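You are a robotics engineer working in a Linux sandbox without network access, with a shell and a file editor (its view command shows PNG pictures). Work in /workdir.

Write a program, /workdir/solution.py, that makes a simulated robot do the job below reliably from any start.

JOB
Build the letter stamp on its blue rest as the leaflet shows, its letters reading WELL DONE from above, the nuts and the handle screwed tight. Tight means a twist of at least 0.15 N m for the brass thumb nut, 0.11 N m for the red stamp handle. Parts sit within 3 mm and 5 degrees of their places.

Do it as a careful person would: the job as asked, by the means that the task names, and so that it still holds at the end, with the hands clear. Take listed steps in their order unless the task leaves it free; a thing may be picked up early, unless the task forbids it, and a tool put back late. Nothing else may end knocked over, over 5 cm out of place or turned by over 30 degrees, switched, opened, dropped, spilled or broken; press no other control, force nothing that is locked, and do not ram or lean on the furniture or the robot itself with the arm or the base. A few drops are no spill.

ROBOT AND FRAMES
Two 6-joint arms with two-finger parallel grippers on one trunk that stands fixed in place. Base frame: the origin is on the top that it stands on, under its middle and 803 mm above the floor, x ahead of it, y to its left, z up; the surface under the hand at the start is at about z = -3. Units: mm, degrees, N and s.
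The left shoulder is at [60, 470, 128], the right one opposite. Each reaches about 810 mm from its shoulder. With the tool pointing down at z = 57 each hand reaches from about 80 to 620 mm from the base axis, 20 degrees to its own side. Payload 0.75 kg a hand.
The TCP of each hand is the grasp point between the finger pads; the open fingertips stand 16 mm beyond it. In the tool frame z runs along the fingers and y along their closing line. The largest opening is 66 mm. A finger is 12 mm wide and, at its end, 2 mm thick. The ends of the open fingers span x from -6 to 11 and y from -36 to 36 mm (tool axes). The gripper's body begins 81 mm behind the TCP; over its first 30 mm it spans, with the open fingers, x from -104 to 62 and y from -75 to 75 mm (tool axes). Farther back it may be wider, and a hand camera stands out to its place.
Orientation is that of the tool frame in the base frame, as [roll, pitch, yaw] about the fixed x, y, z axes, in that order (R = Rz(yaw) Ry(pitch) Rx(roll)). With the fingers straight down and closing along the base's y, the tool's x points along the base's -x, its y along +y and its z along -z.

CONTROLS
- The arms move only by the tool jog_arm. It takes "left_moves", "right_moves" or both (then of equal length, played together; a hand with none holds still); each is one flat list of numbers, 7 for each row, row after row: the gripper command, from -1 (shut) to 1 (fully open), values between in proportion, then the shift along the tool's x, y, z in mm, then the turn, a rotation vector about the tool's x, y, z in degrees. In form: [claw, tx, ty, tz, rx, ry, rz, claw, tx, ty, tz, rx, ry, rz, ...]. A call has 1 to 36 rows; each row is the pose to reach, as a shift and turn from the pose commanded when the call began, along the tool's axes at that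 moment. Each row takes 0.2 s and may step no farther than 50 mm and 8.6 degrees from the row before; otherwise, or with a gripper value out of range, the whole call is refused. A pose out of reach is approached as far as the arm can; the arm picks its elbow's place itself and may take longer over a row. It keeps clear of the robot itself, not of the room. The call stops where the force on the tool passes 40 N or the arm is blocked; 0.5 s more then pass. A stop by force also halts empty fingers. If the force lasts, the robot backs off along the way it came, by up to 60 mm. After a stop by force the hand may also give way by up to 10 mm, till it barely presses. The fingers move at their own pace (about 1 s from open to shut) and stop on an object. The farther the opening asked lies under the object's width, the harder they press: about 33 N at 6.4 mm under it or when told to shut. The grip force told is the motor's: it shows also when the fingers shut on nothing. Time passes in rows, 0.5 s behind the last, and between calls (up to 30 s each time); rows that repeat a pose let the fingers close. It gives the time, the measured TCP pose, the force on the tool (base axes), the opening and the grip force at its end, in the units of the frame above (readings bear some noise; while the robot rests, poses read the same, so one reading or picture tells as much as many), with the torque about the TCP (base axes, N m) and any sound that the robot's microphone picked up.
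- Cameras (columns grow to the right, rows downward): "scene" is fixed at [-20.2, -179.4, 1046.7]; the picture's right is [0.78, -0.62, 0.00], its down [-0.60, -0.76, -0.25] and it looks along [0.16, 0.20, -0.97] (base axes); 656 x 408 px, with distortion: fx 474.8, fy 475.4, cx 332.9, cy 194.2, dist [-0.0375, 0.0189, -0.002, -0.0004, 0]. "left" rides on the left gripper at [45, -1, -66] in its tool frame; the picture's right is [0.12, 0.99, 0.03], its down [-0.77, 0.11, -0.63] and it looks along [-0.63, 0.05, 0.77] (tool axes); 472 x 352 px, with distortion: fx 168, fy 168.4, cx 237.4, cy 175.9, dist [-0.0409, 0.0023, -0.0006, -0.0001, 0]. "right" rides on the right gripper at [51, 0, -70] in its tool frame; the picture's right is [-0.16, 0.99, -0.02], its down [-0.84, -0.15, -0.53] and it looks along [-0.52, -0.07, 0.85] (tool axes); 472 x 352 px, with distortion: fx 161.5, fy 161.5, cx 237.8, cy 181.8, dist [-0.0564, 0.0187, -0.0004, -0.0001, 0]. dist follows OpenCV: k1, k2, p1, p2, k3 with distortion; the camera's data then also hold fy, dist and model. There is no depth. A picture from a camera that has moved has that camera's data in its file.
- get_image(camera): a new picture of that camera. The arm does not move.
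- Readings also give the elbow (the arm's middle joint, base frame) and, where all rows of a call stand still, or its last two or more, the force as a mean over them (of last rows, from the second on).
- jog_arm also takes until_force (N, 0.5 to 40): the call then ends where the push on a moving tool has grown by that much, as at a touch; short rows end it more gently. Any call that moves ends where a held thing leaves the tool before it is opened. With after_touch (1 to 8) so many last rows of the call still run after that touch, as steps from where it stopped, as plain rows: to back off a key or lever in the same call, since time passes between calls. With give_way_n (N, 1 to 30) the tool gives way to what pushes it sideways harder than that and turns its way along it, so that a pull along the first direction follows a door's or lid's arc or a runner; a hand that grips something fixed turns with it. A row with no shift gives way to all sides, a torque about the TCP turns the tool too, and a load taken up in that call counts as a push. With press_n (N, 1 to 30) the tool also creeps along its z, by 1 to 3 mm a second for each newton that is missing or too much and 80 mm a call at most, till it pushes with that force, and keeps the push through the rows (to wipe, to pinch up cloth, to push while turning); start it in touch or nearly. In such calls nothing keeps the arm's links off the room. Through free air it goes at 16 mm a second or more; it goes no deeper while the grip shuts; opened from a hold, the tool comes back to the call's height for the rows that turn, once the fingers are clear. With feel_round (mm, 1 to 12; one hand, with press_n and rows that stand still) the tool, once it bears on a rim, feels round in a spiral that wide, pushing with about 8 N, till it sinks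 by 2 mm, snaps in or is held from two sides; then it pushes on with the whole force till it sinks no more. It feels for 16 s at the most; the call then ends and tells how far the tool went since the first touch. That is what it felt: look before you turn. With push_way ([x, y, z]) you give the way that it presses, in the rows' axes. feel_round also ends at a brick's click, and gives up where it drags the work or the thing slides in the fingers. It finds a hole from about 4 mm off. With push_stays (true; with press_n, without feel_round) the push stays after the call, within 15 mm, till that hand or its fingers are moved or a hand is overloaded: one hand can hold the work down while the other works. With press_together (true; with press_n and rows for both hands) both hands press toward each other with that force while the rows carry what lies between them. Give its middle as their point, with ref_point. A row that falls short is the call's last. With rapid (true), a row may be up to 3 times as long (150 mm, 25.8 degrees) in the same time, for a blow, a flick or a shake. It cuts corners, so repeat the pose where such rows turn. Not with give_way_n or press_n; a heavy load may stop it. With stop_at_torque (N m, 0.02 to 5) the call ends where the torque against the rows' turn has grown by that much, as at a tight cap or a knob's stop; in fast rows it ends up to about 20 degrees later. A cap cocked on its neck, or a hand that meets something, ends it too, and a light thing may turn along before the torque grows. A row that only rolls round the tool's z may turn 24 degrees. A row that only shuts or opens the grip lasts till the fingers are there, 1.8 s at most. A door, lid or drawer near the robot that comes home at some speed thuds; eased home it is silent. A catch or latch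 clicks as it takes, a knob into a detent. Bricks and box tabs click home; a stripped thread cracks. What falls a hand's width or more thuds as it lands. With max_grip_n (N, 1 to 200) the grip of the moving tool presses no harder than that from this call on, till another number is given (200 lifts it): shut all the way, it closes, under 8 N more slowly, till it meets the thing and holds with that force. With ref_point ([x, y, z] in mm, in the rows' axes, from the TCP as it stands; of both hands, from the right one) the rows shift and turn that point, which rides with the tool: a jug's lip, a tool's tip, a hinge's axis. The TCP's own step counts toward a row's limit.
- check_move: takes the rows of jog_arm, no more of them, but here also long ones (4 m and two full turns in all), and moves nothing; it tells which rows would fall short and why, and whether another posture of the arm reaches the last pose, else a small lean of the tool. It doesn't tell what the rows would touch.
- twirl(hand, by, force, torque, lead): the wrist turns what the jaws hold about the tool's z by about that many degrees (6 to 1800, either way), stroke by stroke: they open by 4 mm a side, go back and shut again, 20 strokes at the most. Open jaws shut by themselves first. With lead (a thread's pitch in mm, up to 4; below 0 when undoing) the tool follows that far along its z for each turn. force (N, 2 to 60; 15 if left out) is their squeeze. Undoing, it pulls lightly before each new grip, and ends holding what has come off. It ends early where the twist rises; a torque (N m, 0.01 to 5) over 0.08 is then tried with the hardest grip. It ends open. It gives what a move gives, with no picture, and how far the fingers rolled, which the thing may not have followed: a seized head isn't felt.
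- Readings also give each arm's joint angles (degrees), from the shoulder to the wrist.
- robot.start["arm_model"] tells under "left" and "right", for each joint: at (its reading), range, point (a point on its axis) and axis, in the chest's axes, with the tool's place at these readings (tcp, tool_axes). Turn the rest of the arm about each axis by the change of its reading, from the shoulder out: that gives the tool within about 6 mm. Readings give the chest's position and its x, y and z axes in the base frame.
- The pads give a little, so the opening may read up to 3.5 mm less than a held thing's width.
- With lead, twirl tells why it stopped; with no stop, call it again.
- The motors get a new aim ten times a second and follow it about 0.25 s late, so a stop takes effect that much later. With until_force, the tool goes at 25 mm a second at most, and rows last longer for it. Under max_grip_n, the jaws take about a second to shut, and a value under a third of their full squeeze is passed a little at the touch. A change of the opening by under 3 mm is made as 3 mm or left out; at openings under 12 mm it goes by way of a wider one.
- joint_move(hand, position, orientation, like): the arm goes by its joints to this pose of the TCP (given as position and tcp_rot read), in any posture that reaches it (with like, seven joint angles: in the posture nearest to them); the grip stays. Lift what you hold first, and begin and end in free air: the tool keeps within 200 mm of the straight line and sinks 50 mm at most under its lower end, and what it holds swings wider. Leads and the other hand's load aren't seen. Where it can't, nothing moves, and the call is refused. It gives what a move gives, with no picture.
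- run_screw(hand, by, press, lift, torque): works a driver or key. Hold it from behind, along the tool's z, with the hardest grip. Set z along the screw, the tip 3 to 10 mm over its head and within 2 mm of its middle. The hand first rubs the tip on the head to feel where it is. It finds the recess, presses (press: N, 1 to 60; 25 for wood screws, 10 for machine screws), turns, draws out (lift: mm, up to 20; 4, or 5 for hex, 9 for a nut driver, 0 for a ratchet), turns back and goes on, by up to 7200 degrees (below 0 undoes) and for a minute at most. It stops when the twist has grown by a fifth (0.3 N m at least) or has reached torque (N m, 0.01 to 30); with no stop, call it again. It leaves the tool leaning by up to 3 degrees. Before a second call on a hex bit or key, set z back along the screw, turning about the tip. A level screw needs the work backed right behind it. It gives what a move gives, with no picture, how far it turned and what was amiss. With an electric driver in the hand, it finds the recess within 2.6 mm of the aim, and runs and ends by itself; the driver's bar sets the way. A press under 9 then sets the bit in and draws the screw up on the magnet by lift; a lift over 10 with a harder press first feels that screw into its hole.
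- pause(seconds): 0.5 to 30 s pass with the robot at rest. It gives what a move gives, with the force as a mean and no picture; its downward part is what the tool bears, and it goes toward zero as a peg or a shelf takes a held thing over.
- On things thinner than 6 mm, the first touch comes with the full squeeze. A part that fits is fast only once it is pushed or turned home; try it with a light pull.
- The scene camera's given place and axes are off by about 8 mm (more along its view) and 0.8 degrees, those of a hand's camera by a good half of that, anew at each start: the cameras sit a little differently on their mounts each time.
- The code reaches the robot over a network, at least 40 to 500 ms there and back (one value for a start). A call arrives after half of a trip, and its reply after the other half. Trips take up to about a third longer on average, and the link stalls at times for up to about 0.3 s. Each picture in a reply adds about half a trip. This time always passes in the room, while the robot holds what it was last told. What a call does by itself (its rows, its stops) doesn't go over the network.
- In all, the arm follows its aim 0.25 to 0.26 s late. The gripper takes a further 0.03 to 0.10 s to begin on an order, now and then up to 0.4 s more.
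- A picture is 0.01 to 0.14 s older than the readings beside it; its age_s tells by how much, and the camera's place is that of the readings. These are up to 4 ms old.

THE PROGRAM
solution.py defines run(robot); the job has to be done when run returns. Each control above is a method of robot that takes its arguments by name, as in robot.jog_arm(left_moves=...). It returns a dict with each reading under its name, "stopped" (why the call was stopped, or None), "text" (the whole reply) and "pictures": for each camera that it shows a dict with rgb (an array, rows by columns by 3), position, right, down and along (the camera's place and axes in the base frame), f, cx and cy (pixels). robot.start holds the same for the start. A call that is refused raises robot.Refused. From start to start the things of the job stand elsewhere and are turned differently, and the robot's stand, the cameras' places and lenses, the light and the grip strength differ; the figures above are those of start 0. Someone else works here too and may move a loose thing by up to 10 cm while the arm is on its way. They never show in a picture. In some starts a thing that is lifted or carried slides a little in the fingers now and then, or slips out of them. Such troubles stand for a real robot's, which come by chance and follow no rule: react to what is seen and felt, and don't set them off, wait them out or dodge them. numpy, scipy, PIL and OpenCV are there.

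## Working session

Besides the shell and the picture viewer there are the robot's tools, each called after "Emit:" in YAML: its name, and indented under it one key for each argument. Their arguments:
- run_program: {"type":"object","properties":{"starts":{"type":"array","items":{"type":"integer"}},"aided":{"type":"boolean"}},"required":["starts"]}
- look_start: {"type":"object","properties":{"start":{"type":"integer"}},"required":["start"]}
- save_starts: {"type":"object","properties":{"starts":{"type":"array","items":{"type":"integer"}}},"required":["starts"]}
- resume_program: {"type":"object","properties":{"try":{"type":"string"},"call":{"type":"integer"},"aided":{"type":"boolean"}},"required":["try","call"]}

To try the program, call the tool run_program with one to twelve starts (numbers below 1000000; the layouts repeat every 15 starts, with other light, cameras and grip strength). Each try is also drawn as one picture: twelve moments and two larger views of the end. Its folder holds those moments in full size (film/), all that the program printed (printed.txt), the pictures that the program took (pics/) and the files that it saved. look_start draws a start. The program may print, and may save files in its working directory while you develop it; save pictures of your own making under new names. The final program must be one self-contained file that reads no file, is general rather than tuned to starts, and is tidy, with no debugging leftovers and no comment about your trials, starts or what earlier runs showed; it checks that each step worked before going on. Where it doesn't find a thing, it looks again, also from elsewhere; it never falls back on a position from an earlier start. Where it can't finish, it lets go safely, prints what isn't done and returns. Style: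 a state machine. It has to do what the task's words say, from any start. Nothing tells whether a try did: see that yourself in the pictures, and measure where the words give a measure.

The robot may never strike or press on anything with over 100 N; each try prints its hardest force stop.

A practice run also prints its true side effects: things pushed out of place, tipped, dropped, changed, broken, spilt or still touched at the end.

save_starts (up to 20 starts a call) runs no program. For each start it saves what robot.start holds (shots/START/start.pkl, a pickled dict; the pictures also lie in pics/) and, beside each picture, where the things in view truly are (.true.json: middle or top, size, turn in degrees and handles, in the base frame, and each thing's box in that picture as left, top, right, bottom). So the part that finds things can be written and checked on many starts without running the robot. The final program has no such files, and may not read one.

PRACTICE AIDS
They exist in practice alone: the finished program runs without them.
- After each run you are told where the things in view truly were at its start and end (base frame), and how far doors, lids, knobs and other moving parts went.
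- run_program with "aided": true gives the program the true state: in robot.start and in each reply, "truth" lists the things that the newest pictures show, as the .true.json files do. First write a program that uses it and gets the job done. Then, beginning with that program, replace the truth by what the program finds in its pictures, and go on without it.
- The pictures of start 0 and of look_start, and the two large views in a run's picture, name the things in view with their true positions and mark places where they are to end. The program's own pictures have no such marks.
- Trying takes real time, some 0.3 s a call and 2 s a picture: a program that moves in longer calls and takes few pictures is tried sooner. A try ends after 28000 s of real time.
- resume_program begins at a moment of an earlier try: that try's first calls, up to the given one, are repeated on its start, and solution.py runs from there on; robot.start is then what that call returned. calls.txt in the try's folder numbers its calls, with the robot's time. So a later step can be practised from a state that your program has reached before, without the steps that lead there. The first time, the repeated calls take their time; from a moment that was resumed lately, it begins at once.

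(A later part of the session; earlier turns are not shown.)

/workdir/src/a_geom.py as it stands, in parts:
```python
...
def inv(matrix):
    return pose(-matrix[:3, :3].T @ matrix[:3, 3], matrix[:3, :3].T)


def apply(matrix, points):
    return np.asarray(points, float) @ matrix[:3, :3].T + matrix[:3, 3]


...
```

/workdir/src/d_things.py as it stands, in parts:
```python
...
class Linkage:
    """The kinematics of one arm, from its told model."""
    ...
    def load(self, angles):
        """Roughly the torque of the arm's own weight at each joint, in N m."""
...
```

```bash
cd /workdir && cat src/f_hand.py dev/build.py dev/lib.py dev/xb.py dev/x4.py
```

```text
# ------------------------------------------------------------------ moving

DOWN = pose(rotation=np.diag([-1.0, 1, -1]))
TIP = 16.0
WIDEST = 66.0


class Trouble(Exception):
    """A step did not go as it should."""


class Hand(Arm):
    """Moves an arm to true poses, leading each joint by as much as it trails its command.

    How far the joints trail, and where exactly the command stands, is learnt from each move.
    """

    def __init__(self, robot, belief, side):
        super().__init__(belief, side, robot.start)
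        self.robot, self.reply, self.claw = robot, robot.start, 1.0
        self.drive = Belief()
        self.drive.reset("friction", (0.06, 0.15, 0.12, 0.06, 0.08, 0.06, 0.1))
        self.drive.reset("droop", (0.001, 0.15, 0.1, 0.001, 0.03, 0.001, 0.1))
        self.lose_aim()

    def call(self, name, **arguments):
        self.reply = getattr(self.robot, name)(**arguments)
        self.take(self.reply)
        return self.reply

    def lose_aim(self):
        """After a call that sets the command by itself, it is known only roughly."""
        self.aim, self.ways = self.read, np.zeros(6)
        self.drive.reset("aim", (4, 4, 6, 1, 1, 1))

    def trail(self, angles, ways):
        """By how much the joints trail their commands when they move these ways."""
        reach = (abs(self.linkage.load(angles)[1]) - 5) / 2.5 * np.eye(6)[1]
        friction = self.drive["friction"] + (0.2, 0.68, 0.46, 0.2, 0.25, 0.2, 0.22)
        droop = self.drive["droop"] + (0, -0.8, -0.46, 0, 0, 0, -0.3)
        return droop[:6] + droop[6] * reach + ways * (friction[:6] + friction[6] * reach)

    def learn_trail(self, moved):
        to_joints = np.linalg.inv(self.linkage.slope(self.angles)[1])

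        def miss():
            aim = self.aim @ nudge(self.drive["aim"])
            ahead = np.r_[aim[:3, 3] - self.read[:3, 3], turn_of(aim @ inv(self.read))]
            return to_joints @ ahead - self.trail(self.angles, self.ways * moved)

        scatter = to_joints * (0.45, 0.45, 0.45, 0.17, 0.17, 0.17)
        floor = np.where(moved, 0.06, (0.25, 0.9, 0.5, 0.25, 0.3, 0.25))
        self.drive.loosen("aim", (0.1, 0.1, 0.1, 0.02, 0.02, 0.02))
        self.drive.learn(miss, np.linalg.inv(scatter @ scatter.T), np.zeros(6), floor)
        self.aim = self.aim @ nudge(self.drive["aim"])
        self.drive.mean[self.drive.slots["aim"]] = 0

    def angles_for(self, goal, angles=None):
        """The readings at which the tool truly is at the goal, or None if it is out of reach."""
        angles = self.angles if angles is None else angles
        for _ in range(3):
            angles = self.linkage.solve(goal @ inv(self.pose(angles)) @ self.linkage.chain(angles)[0], angles)
            if angles is None:
                return None
        return np.r_[angles[:5], wrap(angles[5])]

    def jog(self, aims, **options):
        """Command a run of poses, one a row; tells whether all of them were run."""
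        while aims:
            rows = [np.r_[self.claw, six_of(inv(self.aim) @ aim)] for aim in aims[:36]]
            rows = list(itertools.takewhile(lambda row: norm(row[4:]) < 150, rows))
            reply = self.call("jog_arm", **{self.side + "_moves": np.ravel(rows).round(4).tolist()}, **options)
            self.aim, aims = aims[len(rows) - 1], aims[len(rows):]
            if reply["stopped"] or any("out of reach" in key for key in reply):
                self.lose_aim()
                return False
        return True

    def line(self, start, goal, step):
        """Joint angles along a straight, eased line to the goal, up to so many mm a row."""
        end = self.angles_for(goal, start)
        if end is None:
            raise Trouble("a place is out of the %s hand's reach" % self.side)
        first, last = (self.linkage.chain(angles)[0] for angles in (start, end))
        length = norm(last[:3, 3] - first[:3, 3])
        swing = max(norm(turn_of(inv(first) @ last)), norm(self.linkage.slope(start)[1][3:] @ (end - start)))
        count = int(max(1.6 * length / step, swing / 4.2, 2 + np.sqrt(length) / 1.2)) + 1
        path = [start]
        for share in (1 - np.cos(np.pi * np.arange(1, count + 1) / count)) / 2:
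            between = self.linkage.chain(start + share * (end - start))[0]
            between[:3, 3] = first[:3, 3] + share * (last[:3, 3] - first[:3, 3])
            path.append(self.linkage.solve(between, path[-1]))
            if path[-1] is None:
                raise Trouble("the way is out of the %s hand's reach" % self.side)
        return path[1:]

    def move(self, *goals, step=35.0, free=True, **options):
        """Go through the goals; free tells that the hand touches nothing at the end."""
        path = [self.angles]
        for goal in goals:
            path += self.line(path[-1], goal, step)
        aims, anchor, turned_at = [], self.angles, self.angles
        self.ways = self.ways * 0.5
        for angles in path[1:]:
            ways = np.where(abs(angles - anchor) > 0.03, np.sign(angles - anchor), self.ways)
            turned_at = np.where(ways != self.ways, anchor, turned_at)
            anchor, self.ways = np.where(abs(angles - anchor) > 0.03, angles, anchor), ways
            aims.append(self.linkage.chain(angles + self.trail(angles, ways))[0])
        if not self.jog(aims + aims[-1:], **options):
            raise Trouble("the %s hand was stopped on its way" % self.side)
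        moved = (self.angles - turned_at) * self.ways > 0.3
        self.note(path, moved, free)
        if free:
            self.learn_trail(moved)

    def note(self, path, moved, free):
        pass

    def open_to(self, width, **options):
        rows = 2 + int(abs(width - self.opening) / 12)
        self.claw = float(np.clip(2 * width / WIDEST - 1, -1, 1))
        self.jog([self.aim] * rows, **options)
import sys,glob
s=''.join(open(f).read() for f in sorted(glob.glob('/workdir/src/[a-z]_*.py')))
for f in sys.argv[1:]: s+='\n\n'+open('/workdir/dev/'+f+'.py').read()
open('/workdir/solution.py','w').write(s); compile(s,'s','exec'); print(len(s.splitlines()),'lines')
import glob,pickle,sys,time
for _f in sorted(glob.glob('/workdir/src/[a-y]_*.py')): exec(compile(open(_f).read(),_f,'exec'))
np.set_printoptions(suppress=True,precision=2,linewidth=200)
def canvas(pic,z=2): return cv2.resize((255*np.clip(pic.rgb[...,::-1]/np.percentile(pic.rgb,99.5),0,1)**.8).astype(np.uint8),None,fx=z,fy=z,interpolation=cv2.INTER_CUBIC)
def draw(im,fit,z=2):
    if not fit.count: return
    for u,w in zip(fit.edges.pixels,fit.weights/fit.edges.trust): cv2.circle(im,tuple(int(x) for x in np.rint((u+.5)*z-.5)),1,(0,255,0) if w>.3 else (255,0,255),-1)
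def grid(ims,cols,out='/workdir/v/a.png'):
    ims=list(ims)
    while len(ims)%cols: ims.append(np.zeros_like(ims[0]))
    cv2.imwrite(out,np.vstack([np.hstack(ims[i:i+cols]) for i in range(0,len(ims),cols)]))
import pickle,traceback
np.set_printoptions(suppress=True,precision=2,linewidth=200)
LOG=[];NOTES=[];TXT=[]
def say(*a): TXT.append(' '.join(str(x) for x in a))
class Spy:
    def __init__(s,robot): s.r=robot; s.start=robot.start; s.Refused=robot.Refused; LOG.append(('start',{},robot.start)); s.truth=robot.start.get('truth')
    def __getattr__(s,n):
        def f(**k):
            r=getattr(s.r,n)(**k); LOG.append((n,k,r))
            x={a:r[a] for a in r if not a.startswith(('left_','right_','chest','clock','text','pictures','truth')) and 'joints allow' not in a and r[a]}
            if x: say('   #',len(LOG)-1,n,x)
            return r
        return f
def note(self,path,moved,free): NOTES.append(dict(h=self.side,path=np.array(path),ways=self.ways.copy(),moved=moved,free=free,q=self.angles.copy(),load=self.load.copy(),aim=self.aim.copy(),read=self.read.copy(),want=self.linkage.chain(path[-1])[0],trail=self.trail(path[-1],self.ways),drive=self.drive.mean.copy(),call=len(LOG)-1))
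Hand.note=note
def up(T,z): return flat(z=z)@T
class X:
    def __init__(s,robot):
        s.robot=robot=Spy(robot); B=s.B=Belief(); B.reset('scale',[3.]); s.table=Table(B)
        s.L,s.R=Hand(robot,B,'left'),Hand(robot,B,'right'); s.things=[]
        for h,p in((s.R,(280,-320,130)),(s.L,(280,300,130))):
            h.move(flat(*p)@DOWN)
        T=robot.get_image(camera='scene')['truth']+robot.start['truth']; s.N={}
        for key,f,foot in(('rest',rest_shape,0),('frame',frame_shape,17.28),('plate',plate_shape,17.28),('block',block_shape,8.75),('nut',nut_shape,7.8),('handle',handle_shape,7.8)):
            for t in T:
                if t['name'].endswith(key) and not any(norm(np.subtract(o.truth['centre'],t['centre']))<5 for o in s.things):
                    o=Thing(B,key,f()); o.truth=t; s.N.setdefault(key,[]).append(o)
                    o.put(s.table,(0,0,foot),flat(*t['centre'][:2],0,t['yaw']),(1,1,.5 if foot else .02,.1,.1,10 if key=='nut' else .7)); s.things.append(o)
    def look(s,h,*things):
        v=View(h,s.robot.get_image(camera=h.side)['pictures'][h.side],s.things); t=''
        for o in (v.fingers,)+things:
            f=Fit(v,o); t+=' %s:%d/%.2f/%.1f'%(o.name[:2],f.count,f.support,f.surprise)
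            if o is not v.fingers and o.carrier is h and (f.support<.45 or f.surprise>6):
                s.B.loosen(o,(4,.5,4,1,6,1)); f=Fit(v,o); t+=' SLID %s:%d/%.2f/%.1f'%(o.name[:2],f.count,f.support,f.surprise)
            if o is v.fingers and any(x.carrier is h for x in s.things): continue
            if f.count>15 and f.support>.35 and f.surprise<7: f.accept()
        say('look',len(LOG)-1,t); return v
    def best(s,h,goal,angles=(0,180)):
        c=[goal@flat(yaw=a) for a in angles]; q=[h.angles_for(g) for g in c]
        return c[int(np.argmin([999 if a is None else abs(a[5]) for a in q]))]
    def go(s,h,goal,**k):
        h.move(goal,**k); say('  go',len(LOG)-1,'err',six_of(inv(goal)@h.pose()),'F',h.reply[h.side+'_ft_force'],'w',h.opening)
    def grab(s,h,o,spread=(.7,.7,.7,2,2,2),**k):
        h.open_to(0,**k); say('grab',o.name,'w',h.opening,h.reply[h.side+'_grasp_force'],'scale',o.scale())
        o.put(h,(0,0,0),inv(h.pose())@o.pose(),spread); say('  in hand',six_of(inv(h.pose()@inv(DOWN))@o.pose()))
    def hold(s,h,o): return inv(o.pose())@h.pose()
def run(robot):
    try: experiment(X(robot))
    except Exception: say(traceback.format_exc()); print(traceback.format_exc()[-400:])
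    finally:
        pickle.dump(LOG,open('log.pkl','wb')); pickle.dump(NOTES,open('notes.pkl','wb')); open('say.txt','w').write('\n'.join(TXT)+'\n')
def do_frame(x):
    R=x.R; rest,frame=x.N['rest'][0],x.N['frame'][0]
    x.go(R,x.best(R,rest.point(0,10,110)@flat(yaw=90)@DOWN)); x.look(R,rest)
    x.go(R,x.best(R,rest.point(0,0,100)@DOWN)); x.look(R,rest)
    g=x.best(R,frame.point(0,0,TIP+1)@DOWN); rel=inv(frame.pose())@g
    for z in(70,14):
        x.go(R,up(frame.pose()@rel,z)); x.look(R,frame)
    x.go(R,frame.pose()@rel,step=5); x.look(R,frame)
    x.grab(R,frame); x.look(R,frame)
    x.go(R,up(R.pose(),50)); x.look(R,frame); say('  in hand',six_of(inv(R.pose()@inv(DOWN))@frame.pose()))
    k=flat(yaw=0 if abs(wrap(yaw_of(frame.pose())-yaw_of(rest.pose())))<90 else 180)
    seat=lambda z:rest.point(0,0,LEDGE_TOP+z)@k@x.hold(R,frame)
    for z in(45,12):
        x.go(R,seat(z)); x.look(R,frame,rest); say('  rel',six_of(inv(rest.point(0,0,LEDGE_TOP)@k)@frame.pose()))
    x.go(R,seat(-2),step=3,free=False); x.B.loosen(frame,(.3,.3,.3,1,1,.3)); x.look(R,frame,rest); say('  rel',six_of(inv(rest.point(0,0,LEDGE_TOP)@k)@frame.pose()))
    R.open_to(66); frame.put(rest,(0,0,LEDGE_TOP),np.eye(4),(1.2,1.2,.5,.2,.2,1))
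    x.go(R,up(R.pose(),60)); x.look(R,frame,rest); say('  rel',six_of(inv(rest.point(0,0,LEDGE_TOP))@frame.pose()))
def pick(x,R,o,g,claw=1,**k):
    rel=inv(o.pose())@g; R.claw=claw
    for z in(70,22):
        x.go(R,up(o.pose()@rel,z)); x.look(R,o)
    x.go(R,o.pose()@rel,step=5); x.look(R,o)
    x.grab(R,o,(.7,.7,.7,.3,.3,1),**k); x.look(R,o)
    was=o.pose()
    try: x.go(R,up(R.pose(),70))
    except Trouble:
        R.open_to(66); o.put(x.table,(0,0,0),inv(x.table.pose())@was,(3,3,.5,.2,.2,3)); return pick(x,R,o,g,claw,**k)
    x.look(R,o); say('  in hand',six_of(inv(R.pose()@inv(DOWN))@o.pose()))
def experiment(x):
    do_frame(x)
    R=x.R; rest,frame,plate=x.N['rest'][0],x.N['frame'][0],x.N['plate'][0]
    x.go(R,up(R.pose(),30))
    say('PLATE')
    pick(x,R,plate,x.best(R,plate.point(0,0,TIP-2)@DOWN))
    k=flat(yaw=0 if abs(wrap(yaw_of(frame.pose())-yaw_of(plate.pose())))<90 else 180)
    def put(o,seat,zs,end):
        def rel(): say('  rel',six_of(inv(seat(0))@o.pose()))
        for z in zs:
            x.go(R,seat(z)@x.hold(R,o)); x.look(R,o,*[t for t in(plate,frame,rest) if t is not o]); rel()
        for z in end:
            x.go(R,seat(z)@x.hold(R,o),step=2,free=False); x.B.loosen(o,(.1,.1,.1,.1,.1,.1)); x.B.loosen(frame,(.5,.5,0,0,0,.5)); x.look(R,o,*[t for t in(plate,frame,rest) if t is not o]); rel()
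    put(plate,lambda z:frame.point(0,0,STUD_TOP+z)@k,(25,3),(-4,COLLAR_TOP-STUD_TOP-1))
    R.open_to(66); plate.put(frame,(0,0,COLLAR_TOP),np.eye(4),(.6,.6,.5,.3,.2,.6))
    x.go(R,up(R.pose(),70)); x.look(R,plate,frame,rest); say('  rel',six_of(inv(frame.point(0,0,COLLAR_TOP))@plate.pose()))
    for o,px,top,tip in((x.N['nut'][0],STUD_AT,STUD_TOP,3),(x.N['nut'][1],-STUD_AT,STUD_TOP,3),(x.N['handle'][0],0,COLLAR_TOP+PLATE_STUD_TOP,28)):
        say(o.name.upper()); R.claw=.3
        x.go(R,flat(*o.point(0,0,90)[:3,3],90)@DOWN); x.look(R,o)
        y=90+wrap(yaw_of(o.pose())-90,36)
        pick(x,R,o,flat(*o.point(0,0,TIP+tip)[:3,3],y)@DOWN,claw=.35)
        seat=lambda z:flat(*frame.point(px,0,top+z)[:3,3],yaw_of(o.pose()))
        put(o,seat,(25,3),(-4,))
        def tr(): return [(t['name'].split()[-1],t['centre'],t['yaw'],t['tilt']) for t in x.robot.get_image(camera='right')['truth'] if 'yaw' in t and norm(t['centre']-rest.pose()[:3,3])<100 and 'plate' not in t['name']]
        def spin(by,dz=0,**k):
            n=int(abs(by)/8)+1; return R.jog([flat(z=dz*i/n)@R.aim@flat(yaw=by*i/n) for i in range(1,n+1)]+[flat(z=dz)@R.aim@flat(yaw=by)]*3,**k)
        tot=0;done=False;hard=0
        for stroke in range(16):
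            went=0
            while R.angles[5]<130 and not done:
                by=36 if not hard else 3
                spin(by,-by/360); went+=by; tot+=by
                m=R.reply['right_moment'][2]; lag=six_of(inv(R.read)@R.aim)[5]
                say('   spin',tot,'M %.2f lag %.1f'%(m,lag),'w',R.opening,six_of(inv(frame.point(px,0,top))@R.pose()@DOWN)[:5],R.reply['right_ft_force'],tr() if hard and hard%3==0 else '')
                if hard: hard+=1
                elif abs(m)>.07: R.open_to(45); R.open_to(0,max_grip_n=200); hard=1; say(tr())
                done=hard>(9 if px>0 else 22)
            say(tr())
            if done: break
            R.open_to(R.opening+12); spin(-36*int((R.angles[5]+130)/36)); R.open_to(0,max_grip_n=200 if hard else 10)
        R.open_to(45); o.put(frame,(px,0,COLLAR_TOP+PLATE_THICK),np.eye(4),(.6,.6,3,1,1,20)); x.B.loosen(rest,(3,3,0,0,0,4)); x.B.loosen(frame,(1,1,0,0,0,1))
        x.go(R,up(R.pose(),70)); x.look(R,rest,plate,o)

    R.move(flat(200,0,130)@DOWN)
    for z in(45,90):
      for yaw in(0,45,90,135,180,-135,-90,-45):
        t=''
        for px in(60,80,100,120,140,160,180):
            r=x.robot.r.check_move(right_moves=[1,*six_of(inv(R.aim)@flat(200,0,z,yaw/2)@DOWN),1,*six_of(inv(R.aim)@flat(px,0,z,yaw)@DOWN)]); ok='every row' in r['text']; t+=' .'[1] if ok else 'X'
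            if not ok and px==100: say(r['text'][:300])
        say('CHECK',z,yaw,t)
```

```bash
cd /workdir && grep -v "^   spin" runs/014_start3/say.txt | cut -c1-220 | sed -n 1,90p; cat dev/x1.py dev/k1.py dev/mont.py dev/crop.py; ls runs runs/014_start3 | head -50
```

```text
  go 4 err [ 1.12  0.81 -0.6   0.1  -0.1   0.  ] F [-1.2, -5.4, -1.3] w 66.0
look 5  fi:60/0.97/2.0 re:456/0.77/1.2
  go 6 err [-0.21  1.53 -1.3  -0.12  0.1  -0.1 ] F [1.5, 4.7, 0.5] w 66.0
look 7  fi:60/0.95/0.6 re:405/0.79/1.2
  go 8 err [-0.18 -1.02 -1.62  0.4  -0.07 -0.11] F [1.1, 2.9, -0.1] w 66.0
look 9  fi:60/0.90/0.6 fr:356/0.91/0.9
  go 10 err [ 0.01 -0.94 -0.22  0.15 -0.02 -0.23] F [-1.1, 0.1, 2.7] w 66.0
look 11  fi:60/0.78/0.4 fr:360/0.86/0.9
  go 12 err [ 0.17  0.44 -0.49  0.05 -0.05  0.24] F [0.6, -0.3, 1.9] w 66.0
look 13  fi:60/0.71/0.1 fr:358/0.81/2.0
grab frame w 56.7 33.0 scale 1.021168068157924
  in hand [  0.13  -0.14 -17.48  -0.01   0.14   0.3 ]
look 15  fi:60/0.60/0.4 fr:346/0.82/0.2
  go 16 err [ 0.17 -0.57  1.18  0.11  0.13  0.34] F [0.6, 0.9, -4.4] w 56.7
look 17  fi:60/0.79/0.4 fr:346/0.77/0.5
  in hand [  0.12   0.   -17.52  -0.07   0.14   0.33]
  go 18 err [ 0.69 -1.6  -0.04  0.04 -0.02  0.17] F [-0.9, -5.2, -1.6] w 56.7
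look 19  fi:60/0.87/0.6 fr:346/0.83/0.4 re:0/0.00/0.0
  rel [-0.7  -1.6  45.98 -0.02 -0.02 -0.17]
  go 20 err [-0.2  -0.91  0.65 -0.03  0.07  0.05] F [0.1, 0.9, 0.7] w 56.7
look 21  fi:60/0.76/0.4 fr:346/0.83/0.4 re:141/0.79/3.3
  rel [-0.74 -0.66 11.15 -0.24  0.07  0.04]
  go 22 err [ 0.37 -0.37 -1.54  0.21 -0.05  0.02] F [1.1, -2.9, 8.8] w 56.7
look 23  fi:60/0.73/0.4 fr:346/0.83/0.1 re:220/0.79/3.4
  rel [ 0.08 -0.49 -0.29 -0.01  0.04 -0.06]
  go 25 err [-0.01  0.19  0.73 -0.12 -0.01  0.15] F [-0.1, 0.6, -2.7] w 66.0
look 26  fi:60/0.91/0.4 fr:354/0.92/1.0 re:296/0.73/1.6
  rel [-0.37  0.49 -0.14  0.09 -0.02 -0.  ]
  go 27 err [0.81 0.18 0.59 0.03 0.02 0.14] F [0.2, -0.5, -2.7] w 66.0
PLATE
  go 28 err [ 1.08 -0.91  0.16  0.08  0.07 -0.06] F [1.8, 3.0, 0.8] w 66.0
look 29  fi:60/0.93/0.5 pl:171/0.79/1.5
  go 30 err [ 0.15  0.32  0.29 -0.07 -0.17  0.1 ] F [0.7, 1.0, 1.5] w 66.0
look 31  fi:60/0.96/0.2 pl:172/0.83/1.5
  go 32 err [-0.68 -0.1  -0.42 -0.03 -0.2  -0.12] F [1.2, 0.3, 2.4] w 66.0
look 33  fi:60/0.93/0.3 pl:170/0.79/1.7
grab plate w 54.0 31.8 scale 1.0194158554726944
  in hand [  0.18  -0.72 -13.98   0.06  -0.01  -0.11]
look 35  fi:60/0.76/0.5 pl:157/0.80/1.2
  go 36 err [0.97 0.16 0.35 0.28 0.02 0.33] F [0.4, 0.3, -3.1] w 54.0
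look 37  fi:60/0.83/0.5 pl:155/0.76/2.0
  in hand [ -0.07  -0.05 -14.07   0.15   0.02  -0.09]
  go 38 err [ 1.16 -0.16  0.65 -0.08  0.13 -0.14] F [-0.8, -5.3, -1.6] w 54.0
look 39  fi:60/0.88/0.5 pl:159/0.44/7.7 SLID pl:159/0.75/0.9 fr:0/0.00/0.0 re:0/0.00/0.0
  rel [-1.46 -0.2  21.89 -0.38  0.47  0.15]
  go 40 err [ 0.39  0.08  0.77  0.26  0.16 -0.13] F [0.0, 0.6, 1.2] w 54.0
look 41  fi:60/0.87/0.4 pl:159/0.72/0.6 fr:0/0.00/0.0 re:0/0.00/0.0
  rel [-0.38  0.01  2.24 -0.26  0.14  0.12]
  go 42 err [ 0.39  0.1   0.18  0.25  0.05 -0.24] F [0.5, 0.6, 0.9] w 54.0
look 43  fi:60/0.85/0.5 pl:159/0.79/1.1 fr:0/0.00/0.0 re:28/0.95/0.6
  rel [-0.25  0.07 -4.33 -0.17 -0.03  0.17]
  go 44 err [ 0.27  0.24 -0.6   0.15 -0.03 -0.22] F [0.4, 1.1, 2.5] w 54.0
look 45  fi:60/0.79/0.4 pl:152/0.78/2.4 fr:32/0.71/1.1 re:106/0.83/2.5
  rel [ -0.33   0.18 -16.74  -0.25   0.13   0.19]
  go 47 err [-0.19  0.16 -0.51 -0.03  0.   -0.02] F [0.3, -0.3, -3.1] w 66.0
look 48  fi:60/0.96/0.4 pl:168/0.83/1.0 fr:30/0.69/2.6 re:241/0.69/3.1
  rel [ 0.09  0.17 -0.2   0.16  0.03  0.57]
NUT
  go 49 err [-0.14 -0.69 -0.68  0.18 -0.13  0.1 ] F [0.3, 3.3, -0.5] w 43.0
look 50  fi:60/0.91/0.6 nu:49/0.80/0.7
  go 51 err [-0.6   0.34  0.88 -0.06 -0.16  0.04] F [-0.3, 0.5, 1.1] w 43.0
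look 52  fi:60/0.81/0.6 nu:51/0.72/1.1
  go 53 err [-0.85  0.38  0.31 -0.06 -0.03  0.07] F [-0.4, 1.5, 1.4] w 43.0
look 54  fi:60/0.89/0.6 nu:59/0.67/1.3
  go 55 err [-0.15  0.09 -5.24 -0.11 -0.3   0.13] F [-0.7, -6.8, 26.4] w 43.2
look 56  fi:60/0.85/0.6 nu:62/0.55/1.6
grab nut w 21.4 33.0 scale 1.020304416562003
  in hand [ -2.74   6.25 -24.87   0.68   0.78  37.71]
look 58  fi:60/0.74/0.7 nu:51/0.33/1.5 SLID nu:50/0.53/4.6
  go 59 err [-0.65  0.27  0.21  0.1  -0.05  0.09] F [0.7, 0.6, -2.9] w 21.4
look 60  fi:60/0.77/0.7 nu:46/0.54/2.0
  in hand [ -4.16   0.58 -18.83   0.43   5.05  38.4 ]
  go 61 err [ 0.72  0.49  0.91 -0.15  0.39 -0.27] F [-1.8, -5.0, -1.5] w 21.4
look 62  fi:60/0.91/0.6 nu:46/0.47/1.3 pl:132/0.77/1.7 fr:55/0.78/2.0 re:184/0.77/1.9
  rel [ 0.29  0.93 24.26  0.38  0.51 -0.  ]
  go 63 err [-2.23  1.69 -3.35 -0.12 -0.55 -0.31] F [-1.0, 0.4, 10.2] w 21.4
look 64  fi:60/0.87/0.6 nu:46/0.26/0.7 SLID nu:48/0.57/2.4 pl:125/0.78/1.6 fr:42/0.77/1.5 re:164/0.77/1.3
  rel [ 1.16 -0.26  5.79  1.72  8.55 -0.13]
  go 65 err [-5.01  0.76 -8.02  0.11 -1.19 -0.3 ] F [0.7, 3.0, 8.8] w 21.4
look 66  fi:60/0.85/0.5 nu:48/0.28/1.6 SLID nu:45/0.48/3.1 pl:126/0.69/1.0 fr:68/0.62/1.4 re:221/0.77/3.9
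  rel [  5.14  -2.8    8.92  -0.18 -11.93  -0.02]
[('rest', [169.0, -11.0, 9.0], -92.0, 0), ('frame', [168.0, -11.0, 33.0], 88.0, 0), ('nut', [177.0, -71.0, 52.0], -92.0, 28)]
[('rest', [169.0, -11.0, 9.0], -92.0, 0), ('frame', [168.0, -11.0, 33.0], 88.0, 0), ('nut', [177.0, -71.0, 52.0], -92.0, 28)]
[('rest', [169.0, -11.0, 9.0], -92.0, 0), ('frame', [168.0, -11.0, 33.0], 88.0, 0), ('nut', [191.0, -73.0, 46.0], -91.0, 10)]
  go 94 err [-0.11 -0.42  0.58 -0.11 -0.07  0.01] F [0.1, 0.3, -1.9] w 44.9
look 95  fi:60/0.98/0.3 re:249/0.70/0.4 pl:118/0.56/4.9 nu:58/0.17/3.8
NUT
  go 96 err [ 0.43 -0.72  0.14  0.26 -0.01 -0.18] F [0.3, 2.0, 0.7] w 41.9
look 97  fi:60/0.98/0.4 nu:59/0.85/3.0
  go 98 err [0.52 0.53 1.4  0.13 0.27 0.19] F [0.4, -0.5, 1.9] w 44.9
def experiment(x):
    do_frame(x)
    L=x.L; rest,frame=x.N['rest'][0],x.N['frame'][0]
    x.go(L,x.best(L,rest.point(0,10,110)@flat(yaw=90)@DOWN)); x.look(L,rest,frame)
    x.go(L,x.best(L,rest.point(0,0,100)@DOWN)); x.look(L,frame,rest)
    for i,b in enumerate(x.N['block'][:3]):
        say('BLOCK',i)
        g=x.best(L,b.point(0,0,STEM_TOP+TIP+2)@flat(yaw=0)@DOWN); rel=inv(b.pose())@g@flat(x=-2.5)
        L.claw=0.
        for z in(70,30,13):
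            x.go(L,up(b.pose()@rel,z)); x.look(L,*x.N['block'][i:])
        x.go(L,b.pose()@rel,step=5); x.look(L,b)
        x.grab(L,b); x.look(L,b)
        x.go(L,up(L.pose(),60)); x.look(L,b); say('  in hand',six_of(inv(L.pose()@inv(DOWN))@b.pose()))
        k=min((0,180),key=lambda a:abs(L.angles_for(frame.point(0,0,50)@flat(yaw=a)@x.hold(L,b))[5]))
        slot=lambda z:frame.point(*slot_place(0,i),FRAME_THICK+z)@flat(yaw=k)
        def rel(): say('  rel',six_of(inv(slot(0))@b.pose()))
        for z in(45,15,5,2):
            x.go(L,slot(z)@x.hold(L,b)); x.look(L,b,frame); rel()
        x.go(L,slot(-4)@x.hold(L,b),step=2); x.B.loosen(b,(.3,.3,.3,1,1,.3)); x.B.loosen(frame,(.3,.3,0,0,0,.3)); x.look(L,b,frame); rel()
        if (inv(slot(0))@b.pose())[2,3]>-1.5:
            L.jog([L.aim]*3,press_n=8,feel_round=3); say(L.reply['clock'])
            x.B.loosen(b,(.3,.3,.3,1,1,.3)); x.B.loosen(frame,(1,1,0,0,0,1)); x.look(L,b,frame); rel(); L.aim=L.read; L.aim_known=False
        else:
            x.go(L,slot(-STEM_TOP)@x.hold(L,b),step=3); x.B.loosen(b,(.3,.3,.3,1,1,.3)); x.B.loosen(frame,(1,1,0,0,0,1)); x.look(L,b,frame); rel()
        L.open_to(22); b.put(frame,(*slot_place(0,i),FRAME_THICK-STEM_TOP),flat(yaw=k),(.5,.5,.5,.5,.5,2))
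        x.go(L,up(L.pose(),50)); x.look(L,frame,b); rel()
        if not L.aim_known: L.fix_aim()
exec(open('/workdir/dev/lib.py').read())
def track(path,show=False):
    L=pickle.load(open(path,'rb')); st=L[0][2]
    B=Belief(); B.reset('scale',[3.]); table=Table(B); arms={h:Arm(B,h,st) for h in('left','right')}
    TT={}
    for n,k,r in L:
        for t in r.get('truth',[]): TT.setdefault((t['name'],round(t['centre'][0]/1),round(t['centre'][1]/1)),t)
    things=[]
    for t in TT.values():
        for key,f,foot in(('rest',rest_shape,0),('frame',frame_shape,17.28),('plate',plate_shape,17.28),('letter block',block_shape,8.75),('nut',nut_shape,7.8),('handle',handle_shape,7.8)):
            if t['name'].endswith(key) and not any(norm(np.subtract(o.truth['centre'],t['centre']))<5 for o in things):
                o=Thing(B,key,f()); o.truth=t; o.f=f
                o.put(table,(0,0,foot),flat(*t['centre'][:2],0,t['yaw']),(.5,.5,.5 if foot else .02,.1,.1,10 if key=='nut' else .5)); things.append(o)
    order=['frame','rest','plate','letter block','handle','nut']; things.sort(key=lambda o:order.index(o.name))
    ims=[];obs=[]
    seq=[]
    for n,k,r in L:
        if 'left_position' in r: last=r
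        if n=='get_image' and k['camera']!='scene': seq.append((last,k,r))
    for last,k,r in seq[:-5]+seq[-2:]+seq[-5:-2]:
            a=arms[k['camera']];a.take(last); v=View(a,r['pictures'][a.side],things); im=canvas(v.picture); s=''
            for o in [v.fingers]+things:
                if norm(o.pose()[:3,3]-a.camera()[:3,3])>240: continue
                f=Fit(v,o)
                if f.count: s+=' %s:%d/%.2f/%.1f'%(o.name[:2],f.count,f.support,f.surprise)
                if f.count>15 and f.support>.35 and f.surprise<6: f.accept(); obs.append((len(ims),a,last,o,f))
                draw(im,f)
            if show: print(a.side[0],'%.1f'%v.picture.faint,s)
            ims.append(im)
    return B,arms,table,things,ims,obs
if __name__=='__main__':
  for s in sys.argv[1:]:
    t0=time.time();B,arms,table,things,ims,obs=track(f'runs/009_start{s}/log.pkl',True)
    print('scale',B['scale'],'table',table.pose()[2,3],things[1].truth['foot_top_z'],things[1].truth['size'],time.time()-t0)
    for h in arms: print(h,*[B[h,k] for k in('joints','sag','stand','mount')])
    grid([ims[i] for i in(5,6,9,10,12,15)],2)
import sys,cv2,numpy as np
# usage: mont.py out cols scale files...
out,cols,sc=sys.argv[1],int(sys.argv[2]),float(sys.argv[3])
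ims=[]
for f in sys.argv[4:]:
    im=cv2.imread(f)
    if sc<0: im=im[::-1,::-1]
    im=cv2.resize(im,None,fx=abs(sc),fy=abs(sc),interpolation=cv2.INTER_CUBIC)
    cv2.putText(im,f.split('/')[-1][:-4],(4,14),0,0.5,(255,255,255),1); ims.append(im)
H=max(i.shape[0] for i in ims);W=max(i.shape[1] for i in ims)
ims=[cv2.copyMakeBorder(i,0,H-i.shape[0],0,W-i.shape[1],cv2.BORDER_CONSTANT) for i in ims]
while len(ims)%cols: ims.append(np.zeros_like(ims[0]))
cv2.imwrite(out,np.vstack([np.hstack(ims[i:i+cols]) for i in range(0,len(ims),cols)]))
import sys,cv2,numpy as np
# crop.py out cols size  file:x,y,w ...
out,cols,S=sys.argv[1],int(sys.argv[2]),int(sys.argv[3])
ims=[]
for a in sys.argv[4:]:
    f,b=a.split(':'); x,y,w=map(int,b.split(','))
    im=cv2.imread(f); im=cv2.copyMakeBorder(im,200,200,200,200,cv2.BORDER_CONSTANT)[200+y-w//2:200+y+w//2,200+x-w//2:200+x+w//2].astype(float)
    im=(255*np.clip(im/np.percentile(im,99.5),0,1)**0.8).astype(np.uint8)
    im=cv2.resize(im,(S,S),interpolation=cv2.INTER_CUBIC)
    cv2.putText(im,f.split('/')[-1][:-4]+' '+b,(4,14),0,0.45,(255,255,255),1); ims.append(im)
while len(ims)%cols: ims.append(np.zeros_like(ims[0]))
cv2.imwrite(out,np.vstack([np.hstack(ims[i:i+cols]) for i in range(0,len(ims),cols)]))
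runs:
002_start1
003_start0
004_start0
005_start0
006_start0
006_start3
007_start3
008_start3
009_start1
009_start12
009_start13
009_start14
009_start2
009_start3
009_start4
009_start5
009_start6
009_start7
009_start8
009_start9
010_start1
011_start1
011_start4
012_start2
013_start2
014_start3

runs/014_start3:
calls.txt
film
film.png
log.pkl
notes.pkl
pics
printed.txt
say.txt
solution.py
```

View /workdir/start0/pics/000_scene.png

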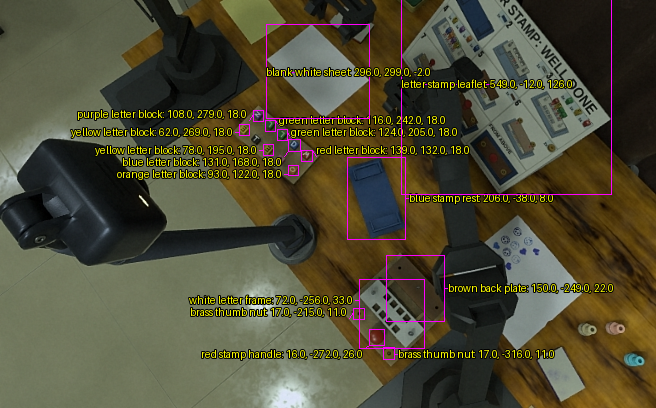

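```bash
cd /workdir && cat > dev/show.py <<'E'
import sys,pickle,cv2,numpy as np
# show.py run cols zoom idx...
L=pickle.load(open(f'/workdir/runs/{sys.argv[1]}/log.pkl','rb')); cols=int(sys.argv[2]); z=float(sys.argv[3]); ims=[]
for i in sys.argv[4:]:
    n,k,r=L[int(i)]; p=r['pictures'][k['camera']]; a=np.asarray(p['rgb'],float)[...,::-1]
    im=cv2.resize((255*np.clip(a/np.percentile(a,99.5),0,1)**.8).astype(np.uint8),None,fx=z,fy=z,interpolation=cv2.INTER_CUBIC); cv2.putText(im,i,(4,14),0,.5,(255,255,255),1); ims.append(im)
while len(ims)%cols: ims.append(np.zeros_like(ims[0]))
cv2.imwrite('/workdir/v/a.png',np.vstack([np.hstack(ims[i:i+cols]) for i in range(0,len(ims),cols)]))
E
python dev/show.py 014_start3 2 1.4 50 52 54 56
```

```text
(no output)
```

View /workdir/v/a.png

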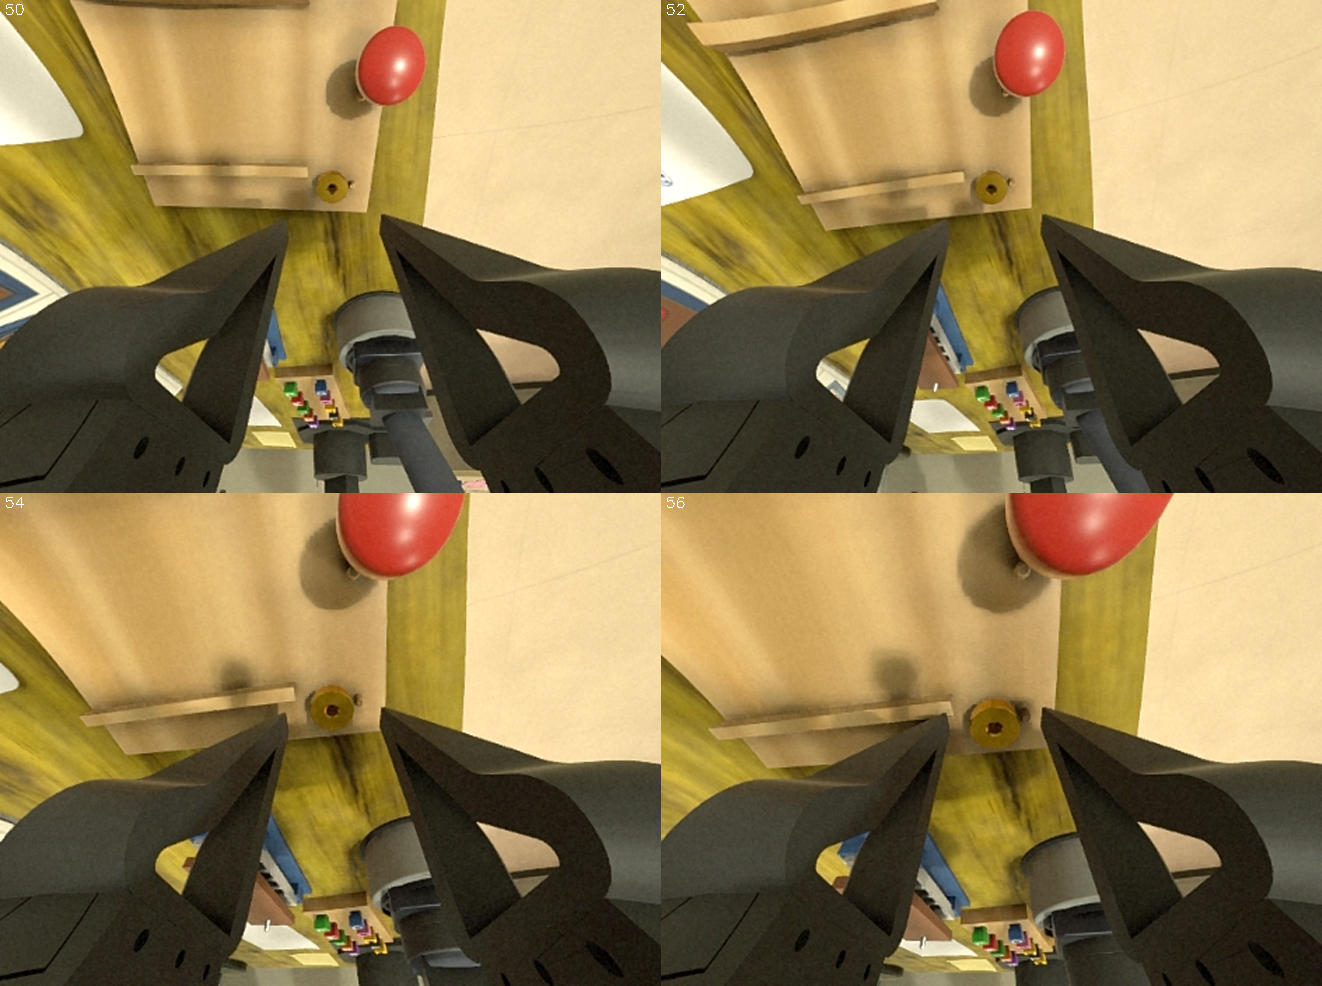

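```bash
cd /workdir && cat > dev/t.py <<'E'
exec(open('/workdir/dev/lib.py').read())
L=pickle.load(open('runs/014_start3/log.pkl','rb')); st=L[0][2]
for s in('left','right'):
    k=Linkage(st['arm_model'][s],np.round(st['chest position'])); T=inv(k.tool)
    print(s,'J7 axis in tool',T[:3,:3]@k.axes[5],'point',apply(T,k.points[5]),k.range.tolist())
for i,(n,k,r) in enumerate(L):
    if 112<i<150 and n=='jog_arm': print(i,np.array(k['right_moves'][-7:]),r['right_joint angles'],r['right_position'],r['right_ft_force'],r['right_moment'],r['right_width'])
E
OMP_NUM_THREADS=1 python dev/t.py; sed -n '/look 97/,$p' runs/014_start3/say.txt | grep -v spin | cut -c1-200 | head -40
```

```text
left J7 axis in tool [-0. -0. -1.] point [  0.     0.01 -95.01] [[-175.0, 175.0], [-104.0, 70.0], [2.0, 178.0], [-175.0, 175.0], [-105.0, 126.0], [-175.0, 175.0]]
right J7 axis in tool [0. 0. 1.] point [  0.07  -0.06 -95.01] [[-175.0, 175.0], [-104.0, 70.0], [2.0, 178.0], [-175.0, 175.0], [-105.0, 126.0], [-175.0, 175.0]]
114 [-1.    0.   -0.01  0.1  -0.    0.   36.  ] [77.2, 37.2, 0.0, 65.0, 3.0, 76.5, 36.3] [167.2, 45.8, 68.6] [1.5, 7.0, 3.7] [-0.27, -0.11, 0.04] 21.4
115 [-1.    0.   -0.01  0.1  -0.    0.   36.  ] [77.2, 37.2, 0.0, 65.0, 3.1, 76.2, 72.0] [166.7, 47.4, 68.9] [0.8, 7.6, 0.7] [-0.19, -0.07, 0.08] 21.4
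116 [0.36 0.   0.   0.   0.   0.   0.  ] [77.0, 37.2, 0.0, 65.0, 3.1, 76.6, 72.4] [168.4, 45.7, 68.8] [0.0, -0.7, 0.4] [0.13, -0.05, -0.02] 44.5
117 [-1.  0.  0.  0.  0.  0.  0.] [77.1, 37.2, 0.0, 65.0, 3.1, 76.2, 72.7] [167.2, 47.2, 68.8] [1.1, 6.5, -0.1] [0.05, 0.04, -0.03] 21.4
119 [-1.   -0.   -0.    0.01  0.    0.    3.  ] [77.1, 37.2, 0.0, 65.0, 3.1, 76.2, 75.0] [167.2, 47.2, 68.8] [0.4, 5.8, 0.2] [-0.01, -0.09, 0.04] 21.4
120 [-1.   -0.   -0.    0.01 -0.   -0.    3.  ] [77.1, 37.2, 0.0, 64.9, 3.1, 76.2, 78.2] [167.2, 47.3, 68.9] [1.5, 9.0, -0.2] [0.0, -0.07, 0.04] 21.4
121 [-1.   -0.   -0.    0.01 -0.    0.    3.  ] [77.1, 37.2, 0.0, 65.0, 3.1, 76.1, 81.1] [167.2, 47.3, 68.9] [0.5, 6.7, -0.8] [0.0, -0.08, 0.07] 21.4
123 [-1.   -0.   -0.    0.01 -0.    0.    3.  ] [77.1, 37.2, 0.0, 65.0, 3.2, 76.1, 84.1] [167.2, 47.4, 68.9] [1.8, 6.2, -0.6] [-0.02, -0.09, 0.05] 21.4
124 [-1.   -0.   -0.    0.01  0.   -0.    3.  ] [77.1, 37.2, 0.0, 64.9, 3.2, 76.1, 87.1] [167.2, 47.5, 68.9] [1.2, 8.9, -0.6] [-0.03, -0.04, 0.08] 21.4
125 [-1.   -0.   -0.    0.01 -0.    0.    3.  ] [77.1, 37.2, 0.0, 64.9, 3.2, 76.1, 90.2] [167.2, 47.6, 68.9] [2.3, 9.5, 0.4] [0.0, -0.1, 0.04] 21.4
127 [-1.   -0.   -0.    0.01 -0.    0.    3.  ] [77.1, 37.2, 0.0, 65.0, 3.2, 76.0, 93.0] [167.2, 47.7, 68.9] [1.7, 8.0, 0.7] [-0.02, -0.03, 0.04] 21.4
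128 [-1.   -0.   -0.    0.01  0.   -0.    3.  ] [77.1, 37.2, 0.0, 65.0, 3.2, 76.0, 96.0] [167.2, 47.7, 68.9] [1.2, 9.4, -0.2] [-0.01, -0.07, 0.08] 21.4
129 [-1.   -0.   -0.    0.01  0.   -0.    3.  ] [77.1, 37.2, 0.0, 64.9, 3.2, 76.0, 99.0] [167.4, 47.6, 68.9] [1.3, 8.8, 0.3] [-0.02, -0.05, 0.04] 21.4
131 [-1.   -0.   -0.    0.01  0.    0.    3.  ] [77.1, 37.2, 0.0, 65.0, 3.2, 76.0, 102.0] [167.4, 47.7, 68.9] [1.1, 8.5, -0.6] [-0.01, -0.06, 0.07] 21.4
132 [-1.   -0.   -0.    0.01  0.    0.    3.  ] [77.1, 37.2, 0.0, 65.0, 3.2, 76.0, 105.0] [167.5, 47.8, 68.9] [1.5, 9.2, 0.7] [0.0, -0.09, 0.06] 21.4
133 [-1.   -0.   -0.    0.01  0.   -0.    3.  ] [77.1, 37.2, 0.0, 64.8, 3.2, 76.1, 108.1] [167.5, 47.7, 69.4] [1.6, 7.9, 0.2] [0.02, -0.06, 0.06] 21.4
135 [-1.   -0.   -0.    0.01 -0.    0.    3.  ] [77.1, 37.2, 0.0, 64.9, 3.2, 76.1, 110.9] [167.5, 47.8, 69.4] [1.5, 7.9, -0.8] [-0.03, -0.03, 0.05] 21.4
136 [-1.   -0.   -0.    0.01 -0.   -0.    3.  ] [77.1, 37.2, 0.0, 64.8, 3.2, 76.2, 114.4] [167.5, 47.8, 69.8] [1.3, 8.1, 0.2] [-0.03, 0.07, 0.04] 21.4
137 [-1.   -0.   -0.    0.01  0.    0.    3.  ] [77.1, 37.2, 0.0, 64.8, 3.1, 76.1, 117.4] [167.5, 47.8, 69.7] [1.1, 8.5, 0.2] [-0.01, 0.01, 0.05] 21.4
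139 [-1.   -0.   -0.    0.01  0.   -0.    3.  ] [77.1, 37.2, 0.0, 64.8, 3.1, 76.1, 120.1] [167.5, 47.9, 69.7] [2.5, 8.6, 0.4] [0.02, -0.1, 0.04] 21.4
140 [-1.   -0.   -0.    0.01  0.    0.    3.  ] [77.1, 37.2, 0.0, 64.8, 3.1, 76.1, 123.0] [167.6, 47.9, 69.7] [1.4, 9.4, 0.0] [0.0, -0.07, 0.04] 21.4
141 [-1.   -0.   -0.    0.01 -0.    0.    3.  ] [77.1, 37.2, 0.0, 64.7, 3.1, 76.2, 126.0] [167.7, 47.8, 70.2] [1.0, 3.5, -0.5] [0.27, -0.1, 0.01] 21.4
143 [-1.   -0.   -0.    0.01  0.    0.    3.  ] [77.1, 37.2, 0.0, 64.7, 3.1, 76.1, 129.0] [167.8, 48.0, 70.0] [1.8, 8.9, 1.1] [-0.07, -0.05, 0.05] 21.4
144 [-1.   -0.   -0.    0.01  0.    0.    3.  ] [77.1, 37.1, 0.0, 64.7, 3.1, 76.1, 132.0] [167.8, 48.0, 70.0] [0.7, 2.9, 0.2] [0.3, -0.14, 0.04] 21.4
146 [0.01 0.   0.   0.   0.   0.   0.  ] [77.0, 37.2, 0.0, 64.8, 3.2, 76.4, 132.6] [168.5, 46.8, 69.9] [0.5, 3.2, 0.3] [-0.02, -0.01, 0.03] 33.5
147 [   0.01    0.      0.      0.      0.     -0.   -149.62] [77.0, 37.2, 0.0, 65.1, 3.0, 76.5, -16.4] [168.5, 45.3, 68.2] [1.8, 2.5, -0.3] [0.07, 0.02, 0.01] 33.5
148 [   0.01    0.      0.      0.      0.      0.   -102.38] [77.0, 37.2, 0.0, 65.3, 2.9, 76.5, -119.1] [168.4, 44.0, 67.0] [1.1, 2.6, 0.1] [-0.01, -0.09, -0.02] 33.5
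149 [-1.  0.  0.  0.  0.  0.  0.] [77.1, 37.1, 0.0, 65.3, 2.9, 75.8, -119.1] [167.7, 46.6, 67.0] [1.4, 9.7, 1.2] [-0.07, 0.04, 0.02] 21.4
look 97  fi:60/0.98/0.4 nu:59/0.85/3.0
  go 98 err [0.52 0.53 1.4  0.13 0.27 0.19] F [0.4, -0.5, 1.9] w 44.9
look 99  fi:60/0.93/0.3 nu:51/0.77/1.8
  go 100 err [ 1.58  0.74 -0.1   0.09  0.15 -0.22] F [0.8, 1.0, 1.5] w 44.9
look 101  fi:60/0.95/0.4 nu:62/0.68/1.5
  go 102 err [-0.12 -0.71  1.22 -0.07  0.16 -0.28] F [0.1, 0.4, 2.2] w 44.9
look 103  fi:60/0.86/0.4 nu:63/0.67/1.0
grab nut w 21.6 33.2 scale 1.0225705758434809
  in hand [  0.94   0.07 -17.08  -0.14  -0.04  71.97]
look 105  fi:60/0.71/0.6 nu:44/0.73/1.3
  go 106 err [ 0.01 -0.49 -0.59  0.07 -0.22  0.31] F [-0.5, 1.1, -2.8] w 21.6
look 107  fi:60/0.90/0.6 nu:44/0.76/0.7
  in hand [  1.59  -0.13 -16.42  -0.32  -0.07  72.37]
  go 108 err [ 0.57  1.37  1.07 -0.13  0.08  0.19] F [-1.7, -6.7, -1.8] w 21.6
look 109  fi:60/0.85/0.6 nu:44/0.70/0.5 pl:94/0.75/3.4 fr:11/0.78/0.2 re:122/0.80/5.5
  rel [ 1.96  1.18 24.7   0.04  0.04 -0.  ]
  go 110 err [ 0.19 -0.03  1.46 -0.01  0.16 -0.19] F [0.0, 2.1, 1.0] w 21.6
look 111  fi:60/0.83/0.3 nu:44/0.32/1.7 SLID nu:47/0.70/1.0 pl:74/0.78/3.2 fr:0/0.00/0.0 re:96/0.83/3.8
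  rel [ 0.27 -0.43  2.72  0.15  0.87 -0.  ]
  go 112 err [ 0.08  0.02 -5.13  0.09 -0.4   0.05] F [1.8, 6.5, 3.4] w 21.4
look 113  fi:60/0.78/0.9 nu:44/0.69/1.4 pl:72/0.76/2.5 fr:0/0.00/0.0 re:92/0.84/3.0
  rel [ 0.47 -0.93  0.84 -0.16  0.25  0.  ]
[('rest', [169.0, -12.0, 9.0], -92.0, 0), ('frame', [168.0, -12.0, 33.0], 88.0, 0), ('nut', [191.0, -79.0, 46.0], -92.0, 11), ('nut', [171.0, 47.0, 56.0], 77.0, 0)]
[('rest', [169.0, -12.0, 9.0], -92.0, 0), ('frame', [168.0, -12.0, 34.0], 88.0, 1), ('nut', [191.0, -79.0, 46.0], -93.0, 11), ('nut', [171.0, 46.0, 57.0], 18.0, 1)]
[('rest', [169.0, -12.0, 9.0], -92.0, 0), ('frame', [168.0, -13.0, 33.0], 88.0, 0), ('nut', [192.0, -79.0, 46.0], -92.0, 11), ('nut', [170.0, 46.0, 56.0], 12.0, 0)]
  go 155 err [ 0.3   0.21 -1.15 -0.12 -0.07  0.01] F [-0.4, -0.1, -1.7] w 45.5
look 156  fi:60/0.95/0.3 re:285/0.63/0.6 pl:84/0.56/2.6 nu:52/0.85/1.9
HANDLE
  go 157 err [ 0.8   0.14  0.7   0.06 -0.17  0.06] F [0.0, 4.4, 1.3] w 42.5
look 158  fi:60/0.97/0.3 ha:64/0.76/2.4
  go 159 err [ 0.24  0.72 -0.39 -0.02 -0.32 -0.18] F [-0.3, 0.2, -2.5] w 45.5
look 160  fi:60/0.93/0.4 ha:34/0.81/1.6
  go 161 err [-0.86  0.66 -0.17  0.01  0.09  0.08] F [-0.5, 1.5, 2.5] w 45.5
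look 162  fi:60/0.95/0.4 ha:63/0.72/0.7
  go 163 err [ 0.49 -0.57  0.49 -0.07  0.05  0.07] F [-0.2, -0.5, 2.0] w 45.5
look 164  fi:60/0.93/0.4 ha:73/0.61/1.1
grab handle w 30.6 32.7 scale 1.0242944853550688
  in hand [  0.55   0.79 -43.86  -0.12  -0.22  72.06]
look 166  fi:60/0.90/0.4 ha:62/0.54/1.3
  go 167 err [-0.64 -0.7   0.2   0.1  -0.15  0.26] F [-1.1, 0.9, -2.7] w 30.6
```

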